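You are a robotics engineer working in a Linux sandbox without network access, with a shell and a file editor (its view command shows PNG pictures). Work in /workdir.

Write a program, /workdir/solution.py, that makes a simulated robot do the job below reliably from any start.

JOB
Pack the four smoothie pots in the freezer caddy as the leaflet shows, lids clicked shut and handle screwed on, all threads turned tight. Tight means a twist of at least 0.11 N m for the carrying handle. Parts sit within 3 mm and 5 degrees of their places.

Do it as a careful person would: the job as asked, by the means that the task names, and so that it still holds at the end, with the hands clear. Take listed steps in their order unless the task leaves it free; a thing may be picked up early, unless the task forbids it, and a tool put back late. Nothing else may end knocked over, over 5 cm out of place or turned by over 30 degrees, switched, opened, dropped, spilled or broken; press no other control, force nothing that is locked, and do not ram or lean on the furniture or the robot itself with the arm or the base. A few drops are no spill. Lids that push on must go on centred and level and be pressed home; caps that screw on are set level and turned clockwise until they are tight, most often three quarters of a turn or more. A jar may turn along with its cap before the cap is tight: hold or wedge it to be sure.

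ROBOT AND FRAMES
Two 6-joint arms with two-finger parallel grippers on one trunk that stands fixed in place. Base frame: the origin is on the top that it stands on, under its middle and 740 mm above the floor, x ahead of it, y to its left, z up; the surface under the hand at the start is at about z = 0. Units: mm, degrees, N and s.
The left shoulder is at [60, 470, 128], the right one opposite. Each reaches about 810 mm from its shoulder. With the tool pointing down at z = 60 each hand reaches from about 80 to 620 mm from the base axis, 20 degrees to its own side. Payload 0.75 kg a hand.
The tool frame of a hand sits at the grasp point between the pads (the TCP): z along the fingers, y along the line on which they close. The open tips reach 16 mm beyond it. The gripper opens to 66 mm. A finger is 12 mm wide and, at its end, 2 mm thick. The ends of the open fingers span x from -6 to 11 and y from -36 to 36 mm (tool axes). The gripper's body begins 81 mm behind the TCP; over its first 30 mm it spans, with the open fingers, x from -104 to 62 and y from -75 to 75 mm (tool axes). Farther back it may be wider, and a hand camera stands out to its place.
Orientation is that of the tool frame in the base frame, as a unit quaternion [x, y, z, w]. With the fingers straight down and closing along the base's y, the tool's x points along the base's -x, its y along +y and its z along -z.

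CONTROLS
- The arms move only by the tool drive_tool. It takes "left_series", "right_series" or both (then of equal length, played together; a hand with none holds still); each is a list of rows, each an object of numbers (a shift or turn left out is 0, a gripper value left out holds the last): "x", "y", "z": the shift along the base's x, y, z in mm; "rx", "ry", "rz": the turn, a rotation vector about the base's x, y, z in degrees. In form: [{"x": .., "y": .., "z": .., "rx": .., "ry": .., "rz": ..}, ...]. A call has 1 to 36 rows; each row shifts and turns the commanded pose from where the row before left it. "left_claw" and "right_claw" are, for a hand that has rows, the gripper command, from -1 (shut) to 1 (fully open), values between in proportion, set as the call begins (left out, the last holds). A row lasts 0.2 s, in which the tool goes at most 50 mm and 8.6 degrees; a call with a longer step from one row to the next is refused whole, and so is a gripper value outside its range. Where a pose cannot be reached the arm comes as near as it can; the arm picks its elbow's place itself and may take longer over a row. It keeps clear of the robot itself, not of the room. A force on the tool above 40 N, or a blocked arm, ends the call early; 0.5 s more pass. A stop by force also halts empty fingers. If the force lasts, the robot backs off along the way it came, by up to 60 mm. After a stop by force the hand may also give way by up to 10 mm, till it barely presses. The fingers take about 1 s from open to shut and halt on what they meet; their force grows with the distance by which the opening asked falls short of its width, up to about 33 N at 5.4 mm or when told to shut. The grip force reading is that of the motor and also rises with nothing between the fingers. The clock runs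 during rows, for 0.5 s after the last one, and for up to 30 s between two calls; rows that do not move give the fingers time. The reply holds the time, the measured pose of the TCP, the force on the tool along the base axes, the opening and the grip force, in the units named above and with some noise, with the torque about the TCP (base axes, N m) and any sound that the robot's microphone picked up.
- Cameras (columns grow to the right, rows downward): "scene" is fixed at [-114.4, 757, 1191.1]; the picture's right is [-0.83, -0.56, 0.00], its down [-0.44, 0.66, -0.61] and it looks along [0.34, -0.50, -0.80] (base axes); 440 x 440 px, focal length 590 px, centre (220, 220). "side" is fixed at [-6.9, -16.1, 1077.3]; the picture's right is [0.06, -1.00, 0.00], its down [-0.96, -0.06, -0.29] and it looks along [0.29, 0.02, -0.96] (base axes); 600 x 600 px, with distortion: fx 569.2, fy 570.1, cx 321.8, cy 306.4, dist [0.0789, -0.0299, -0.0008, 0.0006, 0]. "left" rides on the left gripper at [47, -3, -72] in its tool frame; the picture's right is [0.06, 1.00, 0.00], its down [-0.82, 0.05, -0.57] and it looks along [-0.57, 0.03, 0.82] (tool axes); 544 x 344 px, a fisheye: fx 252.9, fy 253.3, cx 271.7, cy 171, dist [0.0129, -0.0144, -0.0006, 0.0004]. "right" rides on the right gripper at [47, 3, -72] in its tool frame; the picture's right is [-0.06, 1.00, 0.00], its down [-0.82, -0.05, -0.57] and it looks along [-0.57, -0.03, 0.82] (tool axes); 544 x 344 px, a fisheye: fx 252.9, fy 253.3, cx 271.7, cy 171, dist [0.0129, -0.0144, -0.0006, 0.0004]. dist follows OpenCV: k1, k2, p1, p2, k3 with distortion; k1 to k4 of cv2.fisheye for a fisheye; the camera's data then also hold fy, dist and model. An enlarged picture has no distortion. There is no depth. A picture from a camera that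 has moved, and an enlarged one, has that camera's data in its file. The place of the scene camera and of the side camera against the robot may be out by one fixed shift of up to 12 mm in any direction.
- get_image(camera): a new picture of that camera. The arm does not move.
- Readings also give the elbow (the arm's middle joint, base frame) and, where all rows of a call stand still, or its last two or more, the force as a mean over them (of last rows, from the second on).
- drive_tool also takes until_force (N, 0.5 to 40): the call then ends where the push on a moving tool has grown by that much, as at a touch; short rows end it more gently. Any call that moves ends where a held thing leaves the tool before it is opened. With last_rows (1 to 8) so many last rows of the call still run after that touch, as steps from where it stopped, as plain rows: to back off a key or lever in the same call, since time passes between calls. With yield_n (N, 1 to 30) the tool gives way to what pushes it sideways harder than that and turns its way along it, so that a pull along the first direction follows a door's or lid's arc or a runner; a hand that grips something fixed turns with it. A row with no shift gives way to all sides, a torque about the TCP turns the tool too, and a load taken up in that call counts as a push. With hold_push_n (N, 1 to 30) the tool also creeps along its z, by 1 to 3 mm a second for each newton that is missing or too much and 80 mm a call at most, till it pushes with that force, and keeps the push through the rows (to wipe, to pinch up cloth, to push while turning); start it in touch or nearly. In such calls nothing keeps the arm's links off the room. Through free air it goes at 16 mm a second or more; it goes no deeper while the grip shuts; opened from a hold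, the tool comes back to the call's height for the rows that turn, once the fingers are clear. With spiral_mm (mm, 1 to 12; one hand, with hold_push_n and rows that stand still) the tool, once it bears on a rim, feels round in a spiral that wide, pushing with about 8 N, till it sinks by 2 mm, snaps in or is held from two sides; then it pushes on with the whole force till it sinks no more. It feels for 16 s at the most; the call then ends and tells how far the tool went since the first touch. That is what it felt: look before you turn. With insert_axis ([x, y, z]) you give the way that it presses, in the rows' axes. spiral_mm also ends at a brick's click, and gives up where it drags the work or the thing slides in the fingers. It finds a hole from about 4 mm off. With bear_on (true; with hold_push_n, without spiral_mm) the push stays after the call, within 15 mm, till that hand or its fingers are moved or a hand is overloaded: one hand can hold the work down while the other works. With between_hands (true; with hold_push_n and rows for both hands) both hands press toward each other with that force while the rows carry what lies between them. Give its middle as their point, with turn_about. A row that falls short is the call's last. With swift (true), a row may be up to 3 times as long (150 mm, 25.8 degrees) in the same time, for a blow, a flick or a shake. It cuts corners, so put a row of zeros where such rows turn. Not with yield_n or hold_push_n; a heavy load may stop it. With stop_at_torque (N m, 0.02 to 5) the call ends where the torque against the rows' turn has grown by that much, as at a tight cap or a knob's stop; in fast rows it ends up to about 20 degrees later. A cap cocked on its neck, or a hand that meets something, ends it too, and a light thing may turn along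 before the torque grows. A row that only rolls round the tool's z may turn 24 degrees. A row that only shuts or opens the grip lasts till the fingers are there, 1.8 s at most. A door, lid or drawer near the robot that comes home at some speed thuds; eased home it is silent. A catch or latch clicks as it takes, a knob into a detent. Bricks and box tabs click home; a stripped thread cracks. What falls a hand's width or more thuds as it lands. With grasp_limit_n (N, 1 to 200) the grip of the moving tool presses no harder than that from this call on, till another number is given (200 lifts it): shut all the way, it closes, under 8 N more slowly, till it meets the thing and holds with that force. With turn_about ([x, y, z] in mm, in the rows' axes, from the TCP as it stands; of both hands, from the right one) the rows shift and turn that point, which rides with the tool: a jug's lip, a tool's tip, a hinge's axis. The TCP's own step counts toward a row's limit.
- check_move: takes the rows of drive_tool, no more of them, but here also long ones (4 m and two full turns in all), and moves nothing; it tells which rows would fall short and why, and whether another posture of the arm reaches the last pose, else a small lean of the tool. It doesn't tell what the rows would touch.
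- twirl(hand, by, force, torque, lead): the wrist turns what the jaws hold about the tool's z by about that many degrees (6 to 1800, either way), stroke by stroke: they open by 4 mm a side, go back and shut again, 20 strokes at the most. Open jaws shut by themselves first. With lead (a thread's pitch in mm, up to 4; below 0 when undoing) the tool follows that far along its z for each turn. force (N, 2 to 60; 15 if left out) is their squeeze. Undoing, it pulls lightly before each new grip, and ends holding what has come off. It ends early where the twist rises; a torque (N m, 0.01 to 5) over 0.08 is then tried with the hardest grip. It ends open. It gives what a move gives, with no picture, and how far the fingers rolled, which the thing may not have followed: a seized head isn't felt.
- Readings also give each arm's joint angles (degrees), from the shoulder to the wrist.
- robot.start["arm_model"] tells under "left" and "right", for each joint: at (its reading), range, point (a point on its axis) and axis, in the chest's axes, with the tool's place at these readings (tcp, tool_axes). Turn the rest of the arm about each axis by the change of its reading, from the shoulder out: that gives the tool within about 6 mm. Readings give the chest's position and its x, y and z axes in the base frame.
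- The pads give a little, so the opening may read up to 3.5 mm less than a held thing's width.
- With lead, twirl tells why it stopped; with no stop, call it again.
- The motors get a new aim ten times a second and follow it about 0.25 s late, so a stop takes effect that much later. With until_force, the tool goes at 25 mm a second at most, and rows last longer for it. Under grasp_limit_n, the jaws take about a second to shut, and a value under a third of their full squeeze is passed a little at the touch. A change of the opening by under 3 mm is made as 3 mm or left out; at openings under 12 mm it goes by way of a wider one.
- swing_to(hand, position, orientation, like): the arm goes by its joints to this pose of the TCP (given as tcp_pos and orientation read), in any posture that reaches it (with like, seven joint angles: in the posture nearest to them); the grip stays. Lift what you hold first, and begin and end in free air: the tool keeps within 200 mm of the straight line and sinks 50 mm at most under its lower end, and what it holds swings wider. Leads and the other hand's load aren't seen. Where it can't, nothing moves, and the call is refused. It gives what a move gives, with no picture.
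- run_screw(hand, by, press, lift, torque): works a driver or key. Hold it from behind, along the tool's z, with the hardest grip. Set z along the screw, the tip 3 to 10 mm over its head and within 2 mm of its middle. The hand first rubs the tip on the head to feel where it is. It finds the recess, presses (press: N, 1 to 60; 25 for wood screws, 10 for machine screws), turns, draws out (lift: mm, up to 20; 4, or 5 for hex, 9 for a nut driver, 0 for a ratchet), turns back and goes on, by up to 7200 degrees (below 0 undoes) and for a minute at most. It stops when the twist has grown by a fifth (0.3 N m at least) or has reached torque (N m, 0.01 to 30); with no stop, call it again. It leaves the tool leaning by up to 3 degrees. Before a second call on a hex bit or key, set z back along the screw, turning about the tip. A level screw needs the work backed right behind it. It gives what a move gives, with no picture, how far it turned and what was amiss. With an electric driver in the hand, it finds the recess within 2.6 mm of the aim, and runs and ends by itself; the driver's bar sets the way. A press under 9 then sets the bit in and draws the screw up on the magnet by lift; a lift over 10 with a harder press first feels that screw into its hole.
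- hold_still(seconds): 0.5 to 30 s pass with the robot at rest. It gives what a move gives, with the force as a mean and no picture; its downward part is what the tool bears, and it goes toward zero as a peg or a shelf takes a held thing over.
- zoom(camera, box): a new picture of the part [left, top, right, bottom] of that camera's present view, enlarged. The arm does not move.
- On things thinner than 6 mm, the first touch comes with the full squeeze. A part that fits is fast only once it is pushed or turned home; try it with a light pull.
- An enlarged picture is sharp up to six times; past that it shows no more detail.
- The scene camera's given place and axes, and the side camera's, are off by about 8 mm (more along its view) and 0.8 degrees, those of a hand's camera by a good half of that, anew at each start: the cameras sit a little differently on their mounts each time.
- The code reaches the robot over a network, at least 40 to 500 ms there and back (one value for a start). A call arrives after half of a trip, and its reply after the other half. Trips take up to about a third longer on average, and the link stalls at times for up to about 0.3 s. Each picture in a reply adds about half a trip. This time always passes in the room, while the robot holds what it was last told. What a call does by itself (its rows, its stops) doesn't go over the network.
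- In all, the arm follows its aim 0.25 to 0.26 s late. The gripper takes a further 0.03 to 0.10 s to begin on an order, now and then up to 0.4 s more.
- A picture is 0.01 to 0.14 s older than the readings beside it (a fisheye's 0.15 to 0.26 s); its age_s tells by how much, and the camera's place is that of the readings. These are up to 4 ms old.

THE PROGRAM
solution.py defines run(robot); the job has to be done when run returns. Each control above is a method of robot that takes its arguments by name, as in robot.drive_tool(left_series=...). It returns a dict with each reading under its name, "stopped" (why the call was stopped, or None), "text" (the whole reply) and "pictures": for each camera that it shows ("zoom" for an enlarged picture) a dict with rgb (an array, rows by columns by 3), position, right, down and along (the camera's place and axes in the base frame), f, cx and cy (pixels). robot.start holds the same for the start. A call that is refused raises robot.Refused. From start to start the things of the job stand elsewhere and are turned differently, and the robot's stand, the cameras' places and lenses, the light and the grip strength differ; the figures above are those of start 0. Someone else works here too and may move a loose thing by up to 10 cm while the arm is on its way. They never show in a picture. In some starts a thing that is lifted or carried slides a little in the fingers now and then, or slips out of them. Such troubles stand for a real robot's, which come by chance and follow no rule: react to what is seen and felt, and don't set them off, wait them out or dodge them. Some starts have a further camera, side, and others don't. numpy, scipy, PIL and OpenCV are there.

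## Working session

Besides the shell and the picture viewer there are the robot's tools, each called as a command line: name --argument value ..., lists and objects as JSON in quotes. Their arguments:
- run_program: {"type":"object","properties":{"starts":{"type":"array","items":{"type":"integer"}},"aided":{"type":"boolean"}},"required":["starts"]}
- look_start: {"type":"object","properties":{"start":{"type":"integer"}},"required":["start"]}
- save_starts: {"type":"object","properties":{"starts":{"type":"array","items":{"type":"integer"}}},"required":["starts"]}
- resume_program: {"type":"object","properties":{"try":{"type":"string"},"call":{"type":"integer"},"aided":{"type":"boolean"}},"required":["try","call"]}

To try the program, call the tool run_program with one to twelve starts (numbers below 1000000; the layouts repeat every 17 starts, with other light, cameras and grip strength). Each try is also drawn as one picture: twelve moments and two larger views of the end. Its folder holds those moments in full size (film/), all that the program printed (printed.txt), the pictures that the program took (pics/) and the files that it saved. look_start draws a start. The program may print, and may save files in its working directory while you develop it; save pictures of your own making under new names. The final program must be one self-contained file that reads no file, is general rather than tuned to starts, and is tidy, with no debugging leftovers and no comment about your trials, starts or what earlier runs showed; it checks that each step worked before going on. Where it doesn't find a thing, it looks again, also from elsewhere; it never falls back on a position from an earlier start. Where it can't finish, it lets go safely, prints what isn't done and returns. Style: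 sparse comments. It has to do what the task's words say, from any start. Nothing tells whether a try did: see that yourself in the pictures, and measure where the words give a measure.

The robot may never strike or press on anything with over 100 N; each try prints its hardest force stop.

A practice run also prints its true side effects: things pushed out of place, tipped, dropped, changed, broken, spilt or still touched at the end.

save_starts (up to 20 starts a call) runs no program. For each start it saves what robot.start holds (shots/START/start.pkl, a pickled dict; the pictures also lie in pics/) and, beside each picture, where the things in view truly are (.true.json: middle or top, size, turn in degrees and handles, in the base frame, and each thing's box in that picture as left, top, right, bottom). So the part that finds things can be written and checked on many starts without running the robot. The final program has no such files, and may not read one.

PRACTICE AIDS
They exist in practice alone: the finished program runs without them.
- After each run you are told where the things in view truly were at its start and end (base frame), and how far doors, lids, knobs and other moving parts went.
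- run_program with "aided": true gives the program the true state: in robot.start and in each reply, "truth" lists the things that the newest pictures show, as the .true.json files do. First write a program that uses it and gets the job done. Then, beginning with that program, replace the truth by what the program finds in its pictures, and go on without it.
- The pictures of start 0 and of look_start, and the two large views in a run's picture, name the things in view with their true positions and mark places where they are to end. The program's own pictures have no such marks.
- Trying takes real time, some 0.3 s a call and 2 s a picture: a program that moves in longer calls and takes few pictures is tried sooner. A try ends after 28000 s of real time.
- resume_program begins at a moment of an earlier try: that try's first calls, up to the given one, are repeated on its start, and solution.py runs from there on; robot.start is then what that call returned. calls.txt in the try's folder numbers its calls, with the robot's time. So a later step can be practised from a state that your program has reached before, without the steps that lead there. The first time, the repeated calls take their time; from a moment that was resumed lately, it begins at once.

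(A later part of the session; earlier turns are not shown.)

```bash
cd /workdir; cat runs/014_start1/out.txt | cut -c1-170; ls runs/014_start1
```

```text
 250   inspect spinach block 0.93 [ 335.87 -247.02   19.66] tilt 0.2 #1
 252   inspect spinach block 0.9 [ 335.92 -247.06   19.47] tilt 0.1 #2
 252 plan spinach block (np.float64(1.5487052349001664), 16, 40, 140)
 254   above 0.9 [-0.09 -0.12 -0.06 -0.01  0.02 -0.08] #3
 259   gripped [-0.3  -0.88 -1.03 -0.23  0.11 -0.15] w 37.2 4.9
 262 q [56.28 38.75 53.38 -3.31 70.81  9.  ]
 263   in hand 0.43 [ 0.64  0.07  3.31 -0.07  1.27  0.  ] #4
 263   caddy 148 [-0.49 -0.76 -0.01 -0.18  0.28  0.03]
 264    creep 8.0 [0.75 1.16 1.27 0.42 0.07 0.09] [16.5, 25.8, 3.1]
 265    creep 8.0 [-0.35  0.05  0.38 -0.04  0.06  0.13] [-15.5, -21.9, -5.5]
 266    creep 5.0 [-0.37  0.71  0.97  0.15 -0.21 -0.05] [-5.4, -8.3, 0.6]
 267   in hand 0.75 [-0.32 -0.07  1.13 -0.    0.02  0.  ] #5
 267   caddy 144 [ 0.4   0.13 -0.45 -0.55  0.4   0.14]
 267 low -14.594914146403795 drop 44.905085853596205
 268    creep 1.0 [-0.78  0.84 -0.27  0.17 -0.16 -0.1 ] [-4.2, -6.7, 1.6]
 269    creep -4.0 [-1.25  0.18 -1.56  0.12 -0.09  0.04] [3.1, 4.8, 5.8]
 270    creep -4.0 [1.14 0.69 3.71 0.35 0.1  0.04] [16.6, 24.8, 1.3]
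 271    creep -4.0 [-0.92  0.69 -0.25 -0.19  0.01  0.04] [-2.3, -1.1, -9.1]
 272    creep -9.0 [-1.52  1.69 -0.74  0.02  0.27  0.14] [3.7, 5.2, 7.3]
 273    creep -9.0 [ 0.98 -0.17  0.15  0.36 -0.17 -0.14] [-14.2, -22.9, -4.7]
 274    creep -12.6 [ 0.4  -0.03  0.8   0.   -0.24  0.16] [16.2, 25.1, 1.8]
 275   in hand 0.63 [-0.03 -0.01  0.15  0.01 -0.27 -0.02] #6
 275   caddy 130 [ 0.7   1.5   0.09 -0.4   0.3  -0.2 ]
 280 settle [-0.04  0.38 -0.5  -0.12  0.01 -0.08]
 280 before [ -0.25   0.51 -14.  ] 0.4053351577046303
 282 w 44.5
 285 placed 0.46784368822625944 [-44.58  44.68  27.77] #7
 287    truth spinach [ 0.63 -0.57 29.  ] tilt 0 [18.0, 40.0] yaw 7.0 caddy ([358.0, -32.0, 24.0], -88.0)
 289   inspect carrot block 0.96 [ 401.27 -183.68   20.07] tilt 0.1 #8
 291   inspect carrot block 0.91 [ 401.53 -183.71   19.58] tilt 0.2 #9
 291 plan carrot block (np.float64(0.10580189068508923), 0, 40, 140)
 293   above 0.96 [-0.21  0.01  0.34 -0.01 -0.    0.07] #10
 298   gripped [-0.26  0.05  0.7  -0.01  0.04  0.19] w 37.2 5.2
 301 q [49.86 35.59 57.9  -0.41 85.01  0.9 ]
 302   in hand 0.75 [-0.63 -0.01  1.32  0.05  0.12 -0.  ] #11
 302   caddy 167 [ 0.05  0.62  0.04 -0.05  0.16  0.05]
 303    creep 8.0 [ 0.9   0.48  2.68  0.07 -0.14  0.46] [4.7, 5.0, 6.1]
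 304    creep 5.0 [-1.01  0.22 -0.23  0.1   0.2  -0.03] [-16.2, -18.9, -3.9]
 305   in hand 0.8 [-0.13 -0.04  0.35  0.07 -0.07  0.04] #12
 305   caddy 151 [ 0.71 -0.03  0.12 -0.12  0.16 -0.03]
 305 low -11.172267337277162 drop 48.32773266272284
 306    creep 1.0 [-1.03  0.26 -0.7  -0.2   0.23  0.01] [3.0, 4.5, 6.1]
 307    creep -4.0 [-0.04 -0.17  0.    0.19 -0.1  -0.  ] [3.0, 3.5, 6.0]
 308    creep -9.0 [ 1.88  0.76  0.47  0.08 -0.02 -0.01] [18.3, 19.6, 0.6]
 309    creep -9.0 [ 0.85  1.74 -0.39  0.04 -0.12  0.  ] [-15.6, -17.4, -4.4]
 310    creep -9.0 [ 0.44  0.    0.83  0.16  0.06 -0.1 ] [-15.9, -18.8, -4.1]
 311    creep -9.2 [-0.3  -0.17  0.6   0.12  0.07  0.06] [-15.3, -15.9, -4.0]
 312   in hand 0.8 [-0.01 -0.01  0.06  0.06 -0.07  0.04] #13
 312   caddy 145 [ 0.16  0.01  0.12 -0.1   0.13  0.  ]
 318 settle [ 1.02  1.48  4.2   0.7  -0.57 -0.2 ]
 318 before [  1.51  -1.06 -15.26] 1.0622000726110017
 320 w 39.1
 323 placed 0.35282296876321895 [49.57 43.28 27.59] #14
 325    truth carrot [-14.59  13.35  51.  ] tilt 0 [40.0, 62.0] yaw -65.0 caddy ([358.0, -32.0, 24.0], -88.0)
 327   inspect raspberry block 0.96 [ 261.18 -327.64   19.82] tilt 0.4 #15
 329   inspect raspberry block 0.91 [ 261.43 -327.61   19.46] tilt 0.7 #16
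 329 plan raspberry block (np.float64(0.5781253957161377), 8, 40, 160)
 331   above 0.96 [-0.01 -0.01  0.49 -0.01  0.   -0.07] #17
 336   gripped [-0.15  0.31  0.12 -0.01  0.27 -0.13] w 37.2 5.6
 339 q [62.69 33.53 62.    0.3  75.09 -5.5 ]
 340   in hand 0.86 [-0.5  -0.03  0.75  0.03 -0.25 -0.  ] #18
 340   caddy 133 [ 0.01 -0.71 -0.11  0.39  0.06  0.03]
 341    creep 8.0 [ 1.02 -1.87  1.56 -0.09 -0.25 -0.22] [12.6, 25.5, 2.6]
 342    creep 8.0 [-0.63 -0.27 -0.29  0.05  0.29  0.12] [11.5, 22.3, 2.1]
 343    creep 5.0 [-0.07  0.98  0.73  0.16 -0.2   0.13] [-1.7, 0.6, 5.2]
 344   in hand 0.8 [ 0.01 -0.08  0.1   0.05 -0.24 -0.02] #19
 344   caddy 125 [ 0.06 -0.47 -0.35  0.17 -0.01 -0.03]
 344 low -11.726469529292757 drop 47.77353047070724
 345    creep 1.0 [-1.56 -1.14  0.08 -0.21 -0.17  0.11] [-10.3, -21.0, -4.8]
 346    creep 1.0 [ 0.15 -0.76 -0.69 -0.37  0.23  0.01] [12.8, 24.5, 1.5]
 347    creep -4.0 [-1.22  1.3   1.15  0.46 -0.19  0.05] [-8.0, -14.9, -2.5]
 348    creep -4.0 [-0.23  0.48  0.85  0.22  0.02  0.07] [12.5, 22.0, 0.4]
 349    creep -9.0 [ 1.04 -0.68  0.08 -0.04  0.23  0.05] [4.0, 6.9, 5.5]
 350    creep -9.0 [ 1.67  0.35 -0.05  0.28 -0.03  0.08] [-11.1, -20.6, -5.0]
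 351    creep -9.0 [ 0.48  0.37 -0.88  0.01 -0.23 -0.38] [-10.7, -19.9, -4.5]
 352    creep -9.7 [ 0.64 -0.15  1.89 -0.21 -0.17  0.07] [4.0, 5.9, 5.7]
 353   in hand 0.55 [-0.61 -0.1   0.59  0.09  0.28 -0.05] #20
 353   caddy 117 [ 0.07  0.15 -0.29 -0.06 -0.02 -0.02]
 358 settle [-0.11  0.32  0.3   0.02 -0.02 -0.1 ]
 358 before [  0.23   0.05 -12.33] 0.08564640440286628
 360 w 44.1
 363 placed 0.5512446904029831 [-45.71 -47.57  27.54] #21
 365    truth raspberry [-3.42  1.64 29.  ] tilt 0 [18.0, 40.0] yaw 162.0 caddy ([358.0, -32.0, 24.0], -88.0)
 367   inspect blueberry block 0.93 [ 422.4  -288.35   19.88] tilt 0.5 #22
 369   inspect blueberry block 0.9 [ 422.42 -288.42   19.63] tilt 0.1 #23
 369 plan blueberry block (np.float64(0.08424744217848702), 0, 40, 140)
 371   above 0.95 [-0.48 -0.22  0.32 -0.    0.01 -0.02] #24
 376   gripped [ 0.08  0.46 -0.05  0.23 -0.11 -0.31] w 37.2 5.7
 379 q [57.99 23.42 77.74 -0.8  77.72  9.6 ]
 380   in hand 0.7 [-0.7  -0.09  1.32  0.06  0.06  0.03] #25
 380   caddy 197 [ 0.18  0.3  -0.02 -0.1   0.04 -0.03]
 381    creep 8.0 [ 0.82 -0.74  0.09 -0.2  -0.03 -0.13] [1.8, 3.8, 6.7]
 382    creep 5.0 [-0.11 -0.53 -0.29 -0.22  0.08 -0.08] [1.4, 3.6, 5.9]
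 383   in hand 0.79 [-0.15 -0.14  0.35  0.08 -0.18  0.04] #26
 383   caddy 191 [-0.32  0.01 -0.04 -0.07  0.05 -0.03]
 383 low -11.559966238986263 drop 47.94003376101374
 384    creep 1.0 [-0.38 -0.03  0.19  0.02  0.08  0.34] [3.2, 4.1, 5.7]
 385    creep -4.0 [-0.05  0.62  0.86  0.34 -0.12  0.04] [1.6, 3.7, 5.7]
 386    creep -9.0 [ 0.13  0.08 -0.24  0.03 -0.05  0.05] [0.6, 2.4, 7.3]
 387    creep -9.6 [ 0.09  0.3  -0.07  0.05 -0.06  0.06] [0.7, 2.6, 6.0]
 388   in hand 0.82 [ 0.02 -0.09  0.05  0.04 -0.21  0.04] #27
 388   caddy 187 [ 0.55  0.42 -0.14 -0.03 -0.03  0.  ]
 394 settle [ 0.07 -0.02 -1.1  -0.12 -0.16  0.04]
 394 before [ -0.12  -0.16 -10.6 ] 0.15932852350403282
 396 w 43.3
 399 placed 0.5431072913939181 [ 43.79 -44.28  27.72] #28
 401    truth blueberry [-0.6   0.54 29.  ] tilt 0 [18.0, 40.0] yaw -61.0 caddy ([358.0, -32.0, 24.0], -88.0)
 401 saved state2.pkl at call 401
 403   inspect banana 0.98 [ 230.42 -262.76   19.83] tilt 0.1 #29
 405   inspect banana 0.88 [ 230.76 -262.68   19.18] tilt 0.6 #30
 405 plan banana (np.float64(1.7114727812349935), 16, 80, 140)
 407   above 0.95 [-0.27 -0.46  0.62 -0.02 -0.03  0.02] #31
 412   gripped [-0.14 -0.2  -0.12  0.07 -0.08 -0.25] w 27.0 2.3
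 415 q [55.82 38.4  53.22 -1.89 71.02  7.8 ]
 416   in hand 0.64 [-1.28  0.04  0.18 -0.04 -0.34  0.04] #32
 416   caddy 135 [-0.39  0.19  0.02 -0.09  0.19  0.12]
 417    creep 8.0 [ 0.78  0.72  0.98  0.2   0.15 -0.02] [3.7, 4.8, 7.8]
 418    creep 5.0 [ 0.19  0.79  3.27  0.47 -0.09 -0.05] [-8.5, -10.7, -0.4]
 419   in hand 0.68 [ 0.09 -0.03 -0.08 -0.   -0.27  0.01] #33
 419   caddy 122 [ 0.14  0.15  0.29 -0.23  0.03 -0.11]
 419 low -18.461623291390737 drop 18.938376708609262
 420    creep 1.0 [-0.42  0.35 -0.08 -0.02 -0.03 -0.05] [-12.9, -20.1, -2.1]
 421    creep -4.0 [ 0.63 -0.67  0.61 -0.08  0.15 -0.02] [2.8, 2.7, 4.7]
 422    creep -9.0 [ 0.28  0.54  1.46 -0.04  0.04 -0.1 ] [3.5, 5.3, 6.2]
 423    creep -14.0 [ 0.14  0.17 -0.86 -0.33 -0.16  0.1 ] [2.5, 4.5, 6.7]
 424    creep -16.5 [ 0.41  1.06  4.4   0.39 -0.53  0.08] [-7.4, -11.6, 0.3]
 425   in hand 0.66 [ 0.07 -0.02 -0.    0.02 -0.12  0.01] #34
 425   caddy 104 [ 0.32  0.3   0.07 -0.33  0.06 -0.03]
 431 settle [-0.92  0.    2.21  0.1  -0.07 -0.06]
 431 before [ -0.43   1.01 -20.61] 0.4511026884562974
 433 w 30.8
 436 placed 0.5663112964859778 [-43.19  44.3   51.25] #35
 438    truth banana [ 0.58 -1.52 52.  ] tilt 0 [40.0, 64.0] yaw -179.0 caddy ([358.0, -32.0, 24.0], -88.0)
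 440   inspect mango 0.94 [ 238.77 -212.54   17.2 ] tilt 1.3 #36
 442   inspect mango 0.93 [ 238.41 -212.65   18.31] tilt 0.8 #37
 442 plan mango (np.float64(0.286004526917723), 0, 0, 180)
 444   above 0.93 [-0.02 -0.35  0.17  0.03  0.03  0.11] #38
 449   gripped [ 0.32 -0.31  0.6  -0.07 -0.18  0.07] w 20.5 5.1
 452 q [ 49.81  35.09  58.28  -0.89  85.09 -38.3 ]
 453   in hand 0.7 [-0.79 -0.01  0.62 -0.08 -0.7   0.22] #39
 453   caddy 177 [ 0.15  0.27  0.2  -0.05  0.03  0.07]
 454    creep 8.0 [ 1.51 -0.46  1.47  0.06 -0.15  0.01] [2.2, 3.6, 6.3]
 455    creep 8.0 [-0.13  0.53  2.01  0.18 -0.25 -0.08] [-15.7, -17.1, -5.8]
 456    creep 5.0 [ 0.54 -1.28  0.75  0.06  0.24 -0.02] [18.8, 22.8, 1.8]
 457    creep 5.0 [ 1.2  -0.93  0.19  0.01  0.16 -0.  ] [17.6, 22.0, 2.3]
 458    creep 5.0 [ 0.08 -0.24  0.26  0.02 -0.26 -0.  ] [-17.3, -21.0, -5.9]
 459   in hand 0.77 [-0.19  0.03  0.47 -0.03 -0.31  0.06] #40
 459   caddy 174 [ 0.16  0.01  0.26 -0.06  0.12  0.  ]
 459 low -23.092752411406636 drop 14.307247588593363
 460    creep 1.0 [ 0.62 -0.36  1.9  -0.21 -0.24  0.01] [4.7, 4.2, 5.9]
 461    creep -4.0 [ 0.3   0.88 -0.51  0.39 -0.07 -0.02] [-0.5, -0.2, 4.2]
 462    creep -9.0 [-0.41 -0.01  0.45  0.    0.24 -0.06] [3.7, 5.9, 6.0]
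 463    creep -14.0 [-0.59  0.06 -0.13 -0.13  0.31 -0.05] [3.0, 5.2, 6.0]
 464    creep -19.0 [ 0.37 -0.65  0.34 -0.15 -0.18  0.22] [3.2, 3.7, 6.7]
 465    creep -21.1 [-0.9   1.13  0.85  0.28 -0.04 -0.16] [-7.1, -7.2, 0.6]
 466    creep -21.1 [ 0.4   0.02  0.59 -0.07 -0.39 -0.18] [9.9, 10.0, -4.2]
 467   in hand 0.68 [-0.03  0.02  0.04 -0.03  0.15  0.06] #41
 467   caddy 141 [ 0.03  0.17  0.22 -0.05  0.13  0.  ]
 473 settle [-0.07 -0.03  0.25  0.09 -0.12 -0.22]
 473 before [ -0.07   0.23 -23.12] 0.2901542269629759
 475 w 24.3
 478 placed 0.37672946194743084 [46.64 44.74 49.37] #42
 480    truth mango [ 4.42 -3.63 25.  ] tilt 0 [14.0, 36.0] yaw -92.0 caddy ([358.0, -32.0, 24.0], -88.0)
 482   inspect strawberry 0.82 [ 344.12 -362.97   20.82] tilt 4.4 #43
 484   inspect strawberry 0.75 [ 344.53 -362.63   20.94] tilt 3.0 #44
 484 plan strawberry (np.float64(0.5274962026070319), 0, 20, 160)
 486   above 0.78 [-0.28 -0.    0.27 -0.   -0.   -0.09] #45
 491   gripped [0.49 0.53 0.72 0.12 0.1  0.16] w 25.8 3.1
 494 q [62.99 40.29 50.   -0.8  88.   -5.4 ]
 495   in hand 0.59 [-0.28  0.04  0.34 -0.   -0.06 -0.01] #46
 495   caddy 159 [ 0.08 -0.23 -0.24  0.07 -0.05  0.03]
 496    creep 8.0 [ 0.95  0.57  2.91  0.2  -0.21 -0.19] [3.0, 4.6, 6.1]
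 497    creep 5.0 [ 0.74 -0.08  4.85  0.48 -0.35 -0.2 ] [0.4, -0.4, 3.2]
 498   in hand 0.63 [-0.22  0.05  0.39 -0.    0.09  0.01] #47
 498   caddy 146 [-0.04  0.02 -0.6   0.06 -0.02 -0.03]
 498 low -12.105202741964376 drop 25.294797258035622
 499    creep 1.0 [ 0.26 -0.8   1.35  0.28 -0.12  0.15] [12.1, 25.2, 0.4]
 500    creep -4.0 [ 0.17 -0.02 -0.63  0.12  0.08  0.14] [14.2, 28.7, 2.4]
 501    creep -9.0 [ 1.36  1.94  9.1   1.01 -0.38 -0.4 ] [-13.4, -25.0, -3.9]
 502    creep -9.0 [-0.44 -1.15 -4.68 -0.17 -0.01  0.03] [-1.5, -2.2, -9.8]
 503    creep -9.0 [-1.48 -1.3  -2.63 -0.52  0.17  0.11] [14.5, 28.9, 2.0]
 504    creep -9.0 [ 2.69 -0.68  1.11  0.11  0.19  0.1 ] [1.4, 1.8, 4.3]
 505    creep -9.0 [ 2.02  0.49  2.3   0.61 -0.28  0.12] [-8.5, -17.0, -1.4]
 506    creep -9.0 [-0.4  -0.91 -1.05 -0.28  0.05  0.12] [11.0, 24.2, 0.3]
 507    creep -10.1 [-0.99  0.75  1.7  -0.    0.02 -0.29] [0.8, 2.0, 5.1]
 508    creep -10.1 [-0.89  0.6   0.15 -0.02  0.02  0.1 ] [-11.8, -25.2, -5.0]
 509   in hand 0.63 [-0.02  0.14  0.07 -0.04  0.14  0.01] #48
 509   caddy 132 [-0.17 -0.23 -0.41 -0.1  -0.1   0.01]
 510 settle [-0.22 -0.08  0.65  0.02 -0.08  0.18]
 510 before [ -0.23   0.06 -13.16] 0.12167214607062045
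 512 w 31.5
 515 placed 0.5454945675035789 [-47.25 -46.31  52.25] #49
 517    truth strawberry [-1.42  3.64 54.  ] tilt 0 [40.0, 67.0] yaw -38.0 caddy ([358.0, -32.0, 24.0], -88.0)
 519   inspect kiwi 0.93 [ 298.83 -391.15   18.22] tilt 0.7 #50
 521   inspect kiwi 0.9 [ 299.02 -391.27   17.43] tilt 0.4 #51
 521 plan kiwi (np.float64(0.09147967790738215), 0, 20, 140)
 523   above 0.93 [-0.18 -0.02  0.54  0.01  0.01  0.01] #52
 529   gripped [-0.05  0.53  0.19  0.27 -0.08 -0.12] w 30.0 3.6
 531 q [57.52 23.59 76.99 -0.29 78.5   9.3 ]
 532   in hand 0.55 [-0.88 -0.07  0.9   0.03 -0.23 -0.01] #53
 532   caddy 181 [ 0.03  0.59  0.15 -0.01  0.12 -0.05]
 533    creep 8.0 [ 1.77  0.16  1.24  0.27 -0.16 -0.02] [2.8, 2.4, 6.9]
 534    creep 8.0 [ 0.9  -0.6   0.55 -0.02  0.13  0.15] [-0.2, 1.0, -7.3]
 535    creep 5.0 [ 0.25  0.17  1.18 -0.02 -0.1   0.2 ] [1.5, 3.2, 7.1]
 536   in hand 0.65 [-0.1  -0.06  0.43  0.03 -0.17  0.01] #54
 536   caddy 174 [ 0.32 -0.21 -0.16 -0.07  0.1  -0.  ]
 536 low -15.629954661713597 drop 21.7700453382864
 537    creep 1.0 [ 0.05 -0.05  0.58 -0.16  0.01  0.22] [1.7, 4.3, 6.8]
 538    creep -4.0 [ 0.24  0.82  0.3   0.15 -0.18 -0.26] [1.2, 3.0, 6.8]
 539    creep -9.0 [ 0.01  0.73 -0.63  0.15 -0.07 -0.2 ] [2.6, 3.6, 7.2]
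 540    creep -13.6 [-0.75  0.14 -0.25  0.02  0.13  0.36] [3.4, 2.3, 5.7]
 541   in hand 0.71 [-0.09 -0.09  0.23  0.04 -0.2   0.03] #55
 541   caddy 165 [-0.09  0.51 -0.36 -0.06 -0.01 -0.  ]
 547 settle [ 1.09 -0.75 -1.37  0.11  0.04 -0.02]
 547 before [ -0.84  -1.05 -14.61] 0.18039253973414726
 549 w 35.0
 552 placed 0.7571056258336428 [ 44.8  -45.01  48.31] #56
 554    truth kiwi [-0.59 -0.46 49.  ] tilt 0 [40.0, 58.0] yaw -66.0 caddy ([358.0, -32.0, 24.0], -88.0)
 554 saved state3.pkl at call 554
calls.txt
film
film.png
out.txt
pics
printed.txt
solution.py
state2.pkl
state3.pkl
trace.txt
v
```

View /workdir/runs/014_start1/film.png

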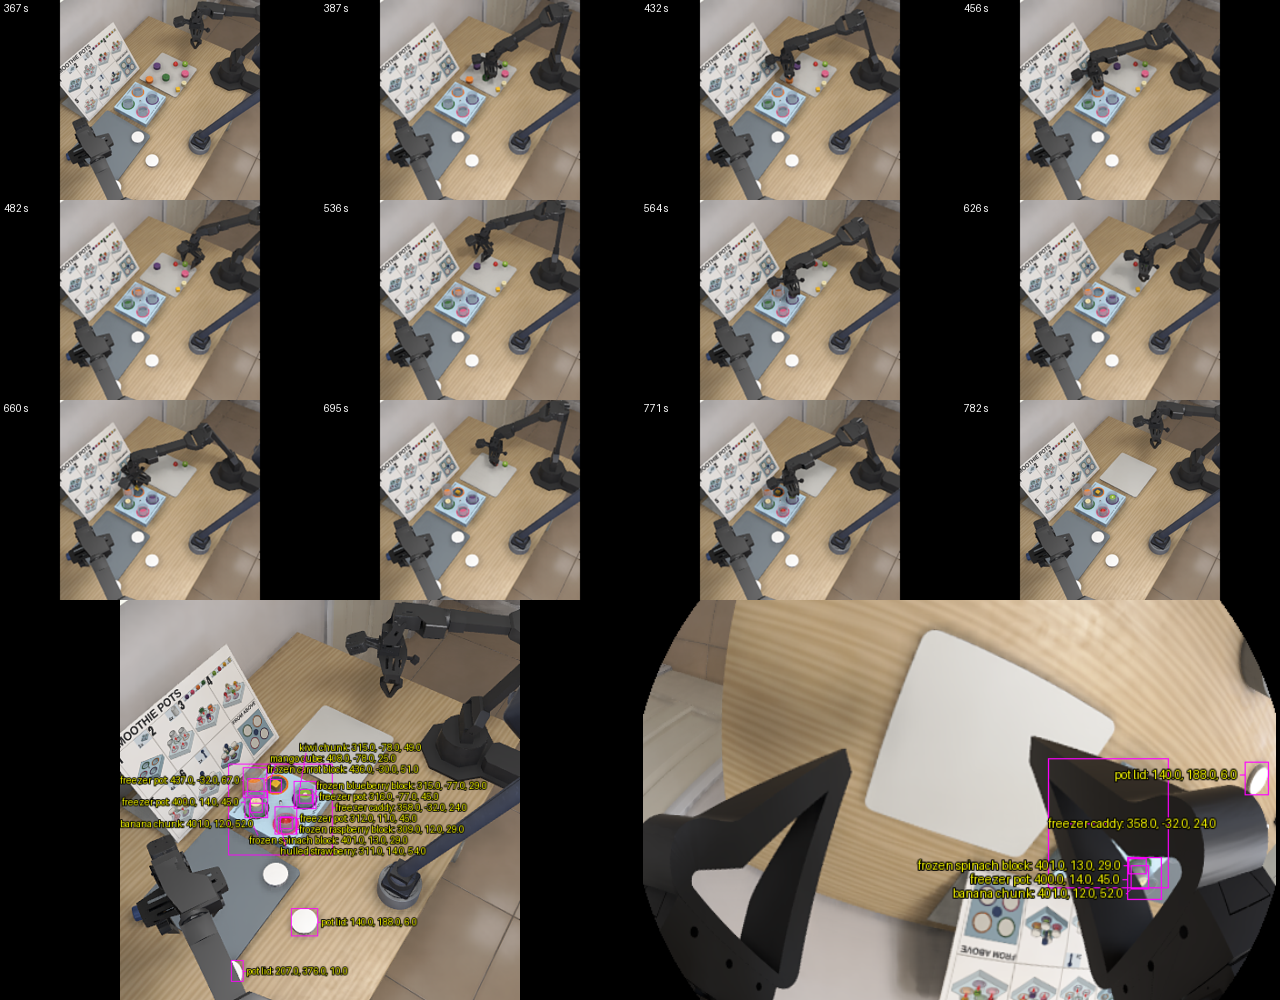

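```bash
cd /workdir && cat dev/tr.py; python3 - <<'E'
import numpy as np
np.set_printoptions(suppress=True, linewidth=220, precision=2)
L=[l.split() for l in open('runs/014_start1/trace.txt')]
A=np.array([list(map(float,l[1:])) for l in L])
b,g,aim,q,h=[A[:,6*i:6*i+6] for i in range(5)]
small=abs(g-b).max(1)<4
J=[0,1,2,4]
for i in range(1,len(A)):
    if 150<i<200 or 30<i<52:
        print(i,'want',(g-b)[i,J],'miss',(q-g)[i,J],'lead',(aim-g)[i,J],'dAim',(aim[i]-aim[i-1])[J],'res',(aim-q)[i,J],'*' if abs(q-g)[i,J].max()>.6 else '')
E
```

```text
import numpy as np,sys
np.set_printoptions(suppress=True,linewidth=200,precision=2)
R=np.array([[float(x) for x in l.split()[1:]] for f in sys.argv[1:] for l in open(f) if l[0]=='l'])
b,g,aim,q,h,F=R[:,:6],R[:,6:12],R[:,12:18],R[:,18:24],R[:,24:30],R[:,30:]
small=abs(g-b).max(1)<2.5
far=small&(q[:,1]>33)&(q[:,0]>50)
for j in range(6):
    for s in(1,-1):
        m=far&(h[:,j]==s)&(abs(q-b)[:,j]>.05)
        print(j,s,m.sum(),'lag',(aim-q)[m,j].mean().round(3),'sd',(aim-q)[m,j].std().round(3),'miss sd',(g-q)[m,j].std().round(3),'mean',(g-q)[m,j].mean().round(3))
i=np.where(far)[0][-34:-6]
for k in i: print('want',(g-b)[k,[0,1,2,4]],'got',(q-b)[k,[0,1,2,4]],'lag',(aim-q)[k,[0,1,2,4]],F[k])
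31 want [-0.06  1.51  1.87 -3.54] miss [ 0.04 -0.1  -0.05  0.26] lead [-0.14 -0.08 -0.04 -0.24] dAim [-0.27  1.46  2.56 -3.48] res [-0.18  0.02  0.01 -0.49] 
32 want [-0.04  0.84  0.73 -1.68] miss [ 0.02  0.01  0.01 -0.11] lead [-0.18 -0.02 -0.01 -0.39] dAim [-0.04  0.8   0.71 -1.58] res [-0.2  -0.03 -0.01 -0.28] 
33 want [-0.02  0.42  0.35 -0.67] miss [-0.02  0.07  0.03 -0.14] lead [-0.2  -0.02 -0.01 -0.32] dAim [-0.02  0.42  0.35 -0.72] res [-0.18 -0.09 -0.04 -0.19] 
34 want [ 0.18 -2.63 -2.62  5.2 ] miss [-0.16 -0.05  0.34 -0.3 ] lead [ 0.1  -2.3  -0.82 -0.09] dAim [ 0.3  -4.67 -3.2   5.01] res [ 0.26 -2.25 -1.16  0.21] 
35 want [ 0.   -2.8  -4.67  7.48] miss [ 0.39 -0.08  0.27 -0.09] lead [ 0.26 -2.27 -1.04  0.09] dAim [ 0.   -2.82 -4.56  7.36] res [-0.13 -2.19 -1.32  0.18] 
36 want [  9.49  15.88 -27.9   11.94] miss [ 0.08  0.07  0.08 -0.23] lead [ 0.25 -0.15 -1.22  0.15] dAim [  9.88  17.92 -27.81  11.9 ] res [ 0.18 -0.21 -1.3   0.37] 
37 want [-0.1   0.08  1.32 -1.3 ] miss [ 0.02 -0.05  0.59 -0.4 ] lead [-0.18 -0.19 -0.04 -0.24] dAim [-0.46  0.1   2.59 -1.92] res [-0.2  -0.14 -0.63  0.16] 
38 want [-0.02  0.11 -0.14 -0.12] miss [-0.02  0.07 -0.16  0.04] lead [-0.2  -0.14 -1.27 -0.  ] dAim [-0.02  0.11 -0.77 -0.28] res [-0.18 -0.21 -1.11 -0.04] 
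39 want [-0.03  0.16  0.45 -0.43] miss [-0.09 -0.16  0.14 -0.28] lead [-0.2  -0.18 -0.4  -0.04] dAim [-0.05  0.19  1.16 -0.43] res [-0.11 -0.02 -0.54  0.24] 
40 want [ 0.09  0.3   0.58 -0.58] miss [ 0.02  0.22 -0.38  0.37] lead [ 0.21 -0.02 -0.48  0.13] dAim [ 0.41  0.29  0.64 -0.69] res [ 0.18 -0.24 -0.1  -0.24] 
41 want [-0.02 -0.07  1.07 -1.22] miss [ 0.12 -0.35  0.71 -0.28] lead [ 0.18 -2.57 -0.25 -0.09] dAim [-0.02 -2.39  0.92 -1.07] res [ 0.06 -2.22 -0.96  0.19] *
42 want [-0.12  0.35 -0.71  0.28] miss [-0.08 -0.37  0.58 -0.1 ] lead [-0.2  -0.15 -1.17  0.28] dAim [-0.38  2.42 -0.92  0.38] res [-0.12  0.22 -1.75  0.38] 
43 want [ 0.08  0.37 -0.58  0.1 ] miss [ 0.09  0.02  0.12 -0.06] lead [ 0.19  0.22 -1.52  0.34] dAim [ 0.39  0.37 -0.35  0.06] res [ 0.1   0.2  -1.64  0.41] 
44 want [-0.09 -0.02 -0.1   0.04] miss [ 0.04  0.14 -0.12  0.03] lead [-0.15  0.19 -1.59  0.41] dAim [-0.35 -0.02 -0.05  0.04] res [-0.19  0.06 -1.47  0.37] 
45 want [-0.06 -0.09  0.41 -0.33] miss [-0.05  0.11 -0.38  0.25] lead [-0.19 -2.36 -0.68  0.08] dAim [-0.06 -2.5   1.2  -0.63] res [-0.13 -2.47 -0.3  -0.18] 
46 want [ 0.05 -0.11  0.38 -0.25] miss [ 0.01  0.07 -0.31  0.24] lead [ 0.14 -2.47 -0.3  -0.18] dAim [ 0.33 -0.11  0.38 -0.25] res [ 0.13 -2.53  0.01 -0.42] 
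47 want [-0.01 -0.07  0.31 -0.24] miss [ 0.04  0.06 -0.03  0.12] lead [ 0.13 -2.54  0.01 -0.42] dAim [-0.01 -0.07  0.31 -0.24] res [ 0.09 -2.6   0.05 -0.54] 
48 want [-0.04 -0.06  0.03 -0.12] miss [ 0.04  0.01  0.3  -0.37] lead [-0.16 -2.6   0.03 -0.49] dAim [-0.28 -0.06  0.02 -0.08] res [-0.19 -2.61 -0.27 -0.13] 
49 want [-0.04 -0.01 -0.3   0.37] miss [ 0.02 -0.06 -0.18 -0.07] lead [-0.16 -2.61 -1.52  0.41] dAim [ 0.   -0.01 -1.55  0.9 ] res [-0.17 -2.55 -1.33  0.48] 
50 want [-0.02  0.06  0.18  0.07] miss [-0.01  0.47 -0.01  0.44] lead [-0.17  0.2   0.03  0.45] dAim [-0.02  2.82  1.55  0.04] res [-0.16 -0.27  0.04  0.01] 
51 want [ 0.   -0.44 -1.92  2.36] miss [-0.02  0.24 -0.45  0.16] lead [-0.19 -2.62 -1.41  0.19] dAim [ 0.   -2.66 -3.46  2.83] res [-0.17 -2.86 -0.96  0.02] 
151 want [ 0.09 -0.16  0.11 -0.19] miss [-0.1   0.12 -0.1   0.17] lead [ 0.09 -2.8  -0.34  0.05] dAim [ 0.24 -2.56  0.07 -0.11] res [ 0.19 -2.92 -0.25 -0.12] 
152 want [ 0.08 -0.16  0.57 -0.72] miss [-0.   -0.15 -0.09 -0.09] lead [ 0.19 -2.91 -0.24 -0.12] dAim [ 0.07 -0.16  0.57 -0.72] res [ 0.2  -2.76 -0.15 -0.03] 
153 want [0.   0.15 0.09 0.09] miss [-0.01 -0.1   0.06  0.08] lead [ 0.2  -0.21 -0.19  0.4 ] dAim [0.   2.71 0.05 0.52] res [ 0.21 -0.11 -0.25  0.32] 
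154 want [ 0.01  0.1  -0.06 -0.08] miss [ 0.04  0.43 -0.5   0.11] lead [ 0.2  -0.11 -1.   -0.07] dAim [ 0.01  0.1  -0.81 -0.47] res [ 0.17 -0.53 -0.5  -0.18] 
155 want [-0.04 -0.43  0.5  -0.11] miss [ 0.04  0.25 -0.49  0.11] lead [-0.15 -2.82 -0.23 -0.18] dAim [-0.35 -2.72  0.77 -0.11] res [-0.19 -3.07  0.27 -0.28] 
156 want [-0.04 -0.25  0.49 -0.11] miss [ 0.03 -0.28  0.69 -0.59] lead [-0.15 -2.97  0.27 -0.28] dAim [ 0.   -0.15  0.49 -0.11] res [-0.18 -2.69 -0.42  0.31] *
157 want [-0.03  0.28 -0.69  0.59] miss [-0.02  0.14 -0.2   0.2 ] lead [-0.18 -0.36 -1.    0.35] dAim [-0.03  2.61 -1.26  0.64] res [-0.16 -0.5  -0.8   0.15] 
158 want [ 0.   -0.49 -1.83  2.33] miss [-0.04  0.21 -0.24  0.3 ] lead [-0.09 -2.81 -0.88  0.23] dAim [ 0.   -2.72 -2.03  2.5 ] res [-0.05 -3.02 -0.64 -0.07] 
159 want [ 0.   -0.48 -3.    3.47] miss [ 0.   -0.32  0.46 -0.41] lead [-0.05 -2.94 -0.74  0.05] dAim [ 0.   -0.4  -3.09  3.59] res [-0.05 -2.62 -1.2   0.46] 
160 want [-21.67 -62.87  57.61   4.57] miss [ 0.4  -0.31  0.1  -0.06] lead [-0.15 -1.33 -0.15  0.3 ] dAim [-21.77 -61.58  58.66   4.4 ] res [-0.55 -1.02 -0.25  0.36] 
161 want [ -5.14  13.69   7.67 -23.76] miss [-0.35 -0.19 -0.27  0.26] lead [-0.39 -0.17 -0.2   0.05] dAim [ -4.98  14.54   7.72 -24.06] res [-0.04  0.03  0.07 -0.21] 
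162 want [-15.08   1.43  11.34 -21.4 ] miss [-0.11 -0.13 -0.23  0.11] lead [-0.18 -0.03 -0.03 -0.17] dAim [-15.22   1.37  11.24 -21.37] res [-0.06  0.1   0.2  -0.28] 
163 want [ 12.94  10.57 -11.18  12.4 ] miss [ 0.12  0.15 -0.19  0.1 ] lead [ 0.19 -0.01 -0.94  0.34] dAim [ 13.2   10.45 -12.33  13.02] res [ 0.07 -0.16 -0.75  0.23] 
164 want [-0.11  1.88  2.   -3.93] miss [-0.16 -0.01 -0.22  0.23] lead [-0.11 -0.1   0.11 -0.15] dAim [-0.29  1.94  2.86 -4.32] res [ 0.05 -0.09  0.33 -0.38] 
165 want [ 0.16  2.48  1.85 -4.33] miss [ 0.03 -0.06  0.06  0.02] lead [ 0.12 -0.09  0.25 -0.29] dAim [ 0.23  2.48  1.76 -4.24] res [ 0.09 -0.04  0.19 -0.31] 
166 want [-0.03  0.72  0.3  -1.05] miss [ 0.04 -0.03  0.22 -0.23] lead [-0.01 -0.06  0.21 -0.3 ] dAim [-0.13  0.7   0.33 -1.04] res [-0.05 -0.03 -0.01 -0.07] 
167 want [-0.03 -3.69 -2.74  6.39] miss [-0.04  0.07 -0.06  0.32] lead [-0.05 -1.55 -0.81  0.27] dAim [-0.03 -5.21 -3.46  6.73] res [-0.01 -1.62 -0.75 -0.04] 
168 want [ 0.   -3.1  -2.99  6.09] miss [ 0.05  0.    0.39 -0.5 ] lead [-0.01 -1.59 -0.81  0.08] dAim [ 0.   -3.08 -3.04  6.22] res [-0.06 -1.6  -1.19  0.58] 
169 want [ 42.28  44.39 -72.59  27.83] miss [-0.18 -0.6   0.89 -0.44] lead [ 0.1  -0.3  -1.1   0.38] dAim [ 42.44  45.69 -72.5   27.63] res [ 0.28  0.3  -1.98  0.82] *
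170 want [ 0.16  0.49  1.2  -1.57] miss [ 0.03  0.04  0.49 -0.25] lead [ 0.21  0.06  0.06 -0.17] dAim [ 0.09  0.25  3.24 -2.55] res [ 0.18  0.02 -0.43  0.09] 
171 want [-0.03 -0.    0.02 -0.29] miss [ 0.04  0.58 -0.11  0.12] lead [ 0.18  0.02 -0.43 -0.02] dAim [-0.03 -0.    0.02 -0.39] res [ 0.15 -0.55 -0.32 -0.13] 
172 want [-0.05 -0.61  0.92 -0.96] miss [ 0.07  0.5  -0.64  0.45] lead [-0.01 -2.67 -0.24 -0.09] dAim [-0.21 -2.73  1.01 -0.91] res [-0.08 -3.17  0.4  -0.53] *
173 want [-0.07 -0.4   1.43 -1.33] miss [ 0.06  0.05 -0.2   0.23] lead [-0.01 -2.97  0.15 -0.35] dAim [ 0.   -0.21  1.18 -1.15] res [-0.08 -3.02  0.35 -0.59] 
174 want [-0.06  0.07  0.96 -1.1 ] miss [ 0.08  0.62  0.64 -0.19] lead [-0.08  0.03  0.27 -0.5 ] dAim [-0.06  3.12  0.88 -1.01] res [-0.16 -0.58 -0.37 -0.31] *
175 want [-0.08 -0.62 -0.64  0.19] miss [-0.02  0.09 -1.06  0.82] lead [-0.16 -3.   -1.61  0.64] dAim [-0.08 -3.03 -1.88  1.14] res [-0.14 -3.09 -0.54 -0.18] *
176 want [ 0.02 -0.09  1.06 -0.82] miss [-0.11 -0.08 -0.37 -0.1 ] lead [-0.14 -3.05 -0.11 -0.38] dAim [ 0.02 -0.05  1.49 -1.02] res [-0.03 -2.98  0.25 -0.28] 
177 want [0.11 0.08 0.37 0.1 ] miss [ 0.37 -0.12  0.42 -0.28] lead [ 0.19 -0.34  0.11  0.15] dAim [0.33 2.72 0.22 0.53] res [-0.18 -0.22 -0.32  0.43] 
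178 want [-0.37  0.12 -0.42  0.28] miss [ 0.18  0.33 -0.16  0.5 ] lead [-0.14 -0.22 -0.97  0.32] dAim [-0.33  0.12 -1.08  0.17] res [-0.31 -0.55 -0.81 -0.19] 
179 want [-0.18 -0.33  0.16 -0.5 ] miss [-0.02 -0.02 -0.18 -0.08] lead [-0.24 -3.01 -0.15 -0.32] dAim [-0.1  -2.79  0.82 -0.64] res [-0.22 -2.99  0.03 -0.24] 
180 want [ 0.02  0.04  0.34 -0.11] miss [-0.12 -0.03  0.39 -0.37] lead [-0.22 -0.42  0.03 -0.27] dAim [ 0.02  2.62  0.34 -0.14] res [-0.1  -0.39 -0.36  0.1 ] 
181 want [ 0.12  0.03 -0.39  0.37] miss [-0.11 -0.06  0.14 -0.11] lead [-0.03 -0.42 -0.87  0.02] dAim [ 0.19  0.   -0.9   0.29] res [ 0.08 -0.36 -1.01  0.12] 
182 want [ 0.16  0.    0.3  -0.33] miss [-0.04  0.12 -0.09  0.03] lead [ 0.08 -0.36 -0.21 -0.05] dAim [ 0.16  0.    1.11 -0.5 ] res [ 0.12 -0.48 -0.12 -0.08] 
183 want [ 0.   -0.3  -2.13  2.44] miss [ 0.04 -0.49  0.72 -0.65] lead [ 0.06 -3.   -0.96  0.08] dAim [ 0.   -2.79 -2.94  2.61] res [ 0.02 -2.51 -1.68  0.73] *
184 want [ 0.   -0.17 -3.52  3.69] miss [ 0.04 -0.06 -0.2   0.11] lead [ 0.02 -2.7  -1.39  0.47] dAim [ 0.   -0.36 -3.23  3.43] res [-0.03 -2.64 -1.19  0.36] 
185 want [-35.09 -67.06  66.1    1.65] miss [ 0.28 -0.34  0.21  0.17] lead [-0.23 -1.18 -0.15  0.41] dAim [-35.29 -65.6   67.14   1.7 ] res [-0.51 -0.84 -0.37  0.24] 
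186 want [ -7.08   3.53  16.87 -23.06] miss [-0.32 -0.11 -0.73  0.66] lead [-0.4  -0.06 -0.28 -0.08] dAim [ -6.97   4.31  16.96 -23.38] res [-0.08  0.04  0.46 -0.75] *
187 want [-18.66   1.62  11.71 -21.21] miss [-0.41 -0.03 -0.24  0.09] lead [-0.21  0.02  0.17 -0.54] dAim [-18.79   1.6   11.42 -21.01] res [ 0.21  0.05  0.41 -0.63] 
188 want [16.55 11.92 -9.25  8.22] miss [-0.07 -0.33 -0.24 -0.12] lead [ 0.1  -0.03 -1.19  0.31] dAim [ 16.44  11.85 -10.85   9.17] res [ 0.17  0.3  -0.94  0.42] 
189 want [ 0.07  2.74  2.08 -4.13] miss [ 0.02  0.17 -0.11  0.  ] lead [ 0.15  0.17  0.32 -0.52] dAim [ 0.04  2.61  3.34 -5.07] res [ 0.12  0.    0.43 -0.52] 
190 want [-0.02  1.13  0.91 -2.1 ] miss [-0.24 -0.05  0.11 -0.07] lead [ 0.12  0.07  0.39 -0.52] dAim [-0.02  1.2   0.87 -2.1 ] res [ 0.36  0.12  0.28 -0.45] 
191 want [ 0.24  0.8   0.31 -1.1 ] miss [-0.06 -0.09  0.21 -0.2 ] lead [ 0.12  0.1   0.33 -0.48] dAim [ 0.    0.78  0.35 -1.13] res [ 0.18  0.19  0.12 -0.28] 
192 want [ 0.06  0.09 -0.21  0.2 ] miss [ 0.06  0.11 -0.07  0.12] lead [ 0.16  0.15 -1.    0.38] dAim [ 0.04  0.05 -1.32  0.85] res [ 0.1   0.05 -0.93  0.25] 
193 want [-0.05 -4.39 -2.19  6.25] miss [ 0.06  0.57 -0.25  0.14] lead [ 0.11 -1.14 -1.    0.3 ] dAim [-0.05 -5.49 -2.77  6.89] res [ 0.05 -1.71 -0.75  0.16] 
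194 want [ 39.14  33.41 -57.05  23.53] miss [-0.24 -0.3  -0.13  0.57] lead [ 0.12 -0.15 -0.92  0.22] dAim [ 39.22  34.98 -57.23  23.58] res [ 0.36  0.15 -0.79 -0.35] 
195 want [ 0.23  0.82  1.04 -1.71] miss [0.17 0.06 0.15 0.1 ] lead [ 0.26  0.03  0.18 -0.36] dAim [ 0.13  0.7   2.01 -1.71] res [ 0.09 -0.03  0.03 -0.46] 
196 want [-0.17 -0.06 -0.15 -0.1 ] miss [ 0.17 -0.02  0.15 -0.2 ] lead [ 0.04 -2.49 -0.84 -0.42] dAim [-0.22 -2.52 -1.02 -0.06] res [-0.13 -2.46 -0.99 -0.22] 
197 want [-0.17  0.16  0.22 -0.3 ] miss [-0.03  0.03  0.19 -0.18] lead [-0.13 -0.01  0.09 -0.3 ] dAim [-0.18  2.61  1.31 -0.38] res [-0.11 -0.03 -0.1  -0.12] 
198 want [ 0.    0.27  0.1  -0.2 ] miss [-0.03 -0.06  0.22 -0.29] lead [-0.11 -0.02 -0.02 -0.19] dAim [ 0.    0.28  0.18 -0.27] res [-0.08  0.04 -0.24  0.1 ] 
199 want [ 0.03  0.31  0.38 -0.54] miss [-0.05  0.01  0.05  0.16] lead [-0.08  0.01 -0.15 -0.01] dAim [ 0.03  0.28  0.46 -0.66] res [-0.03  0.01 -0.21 -0.17] 
```

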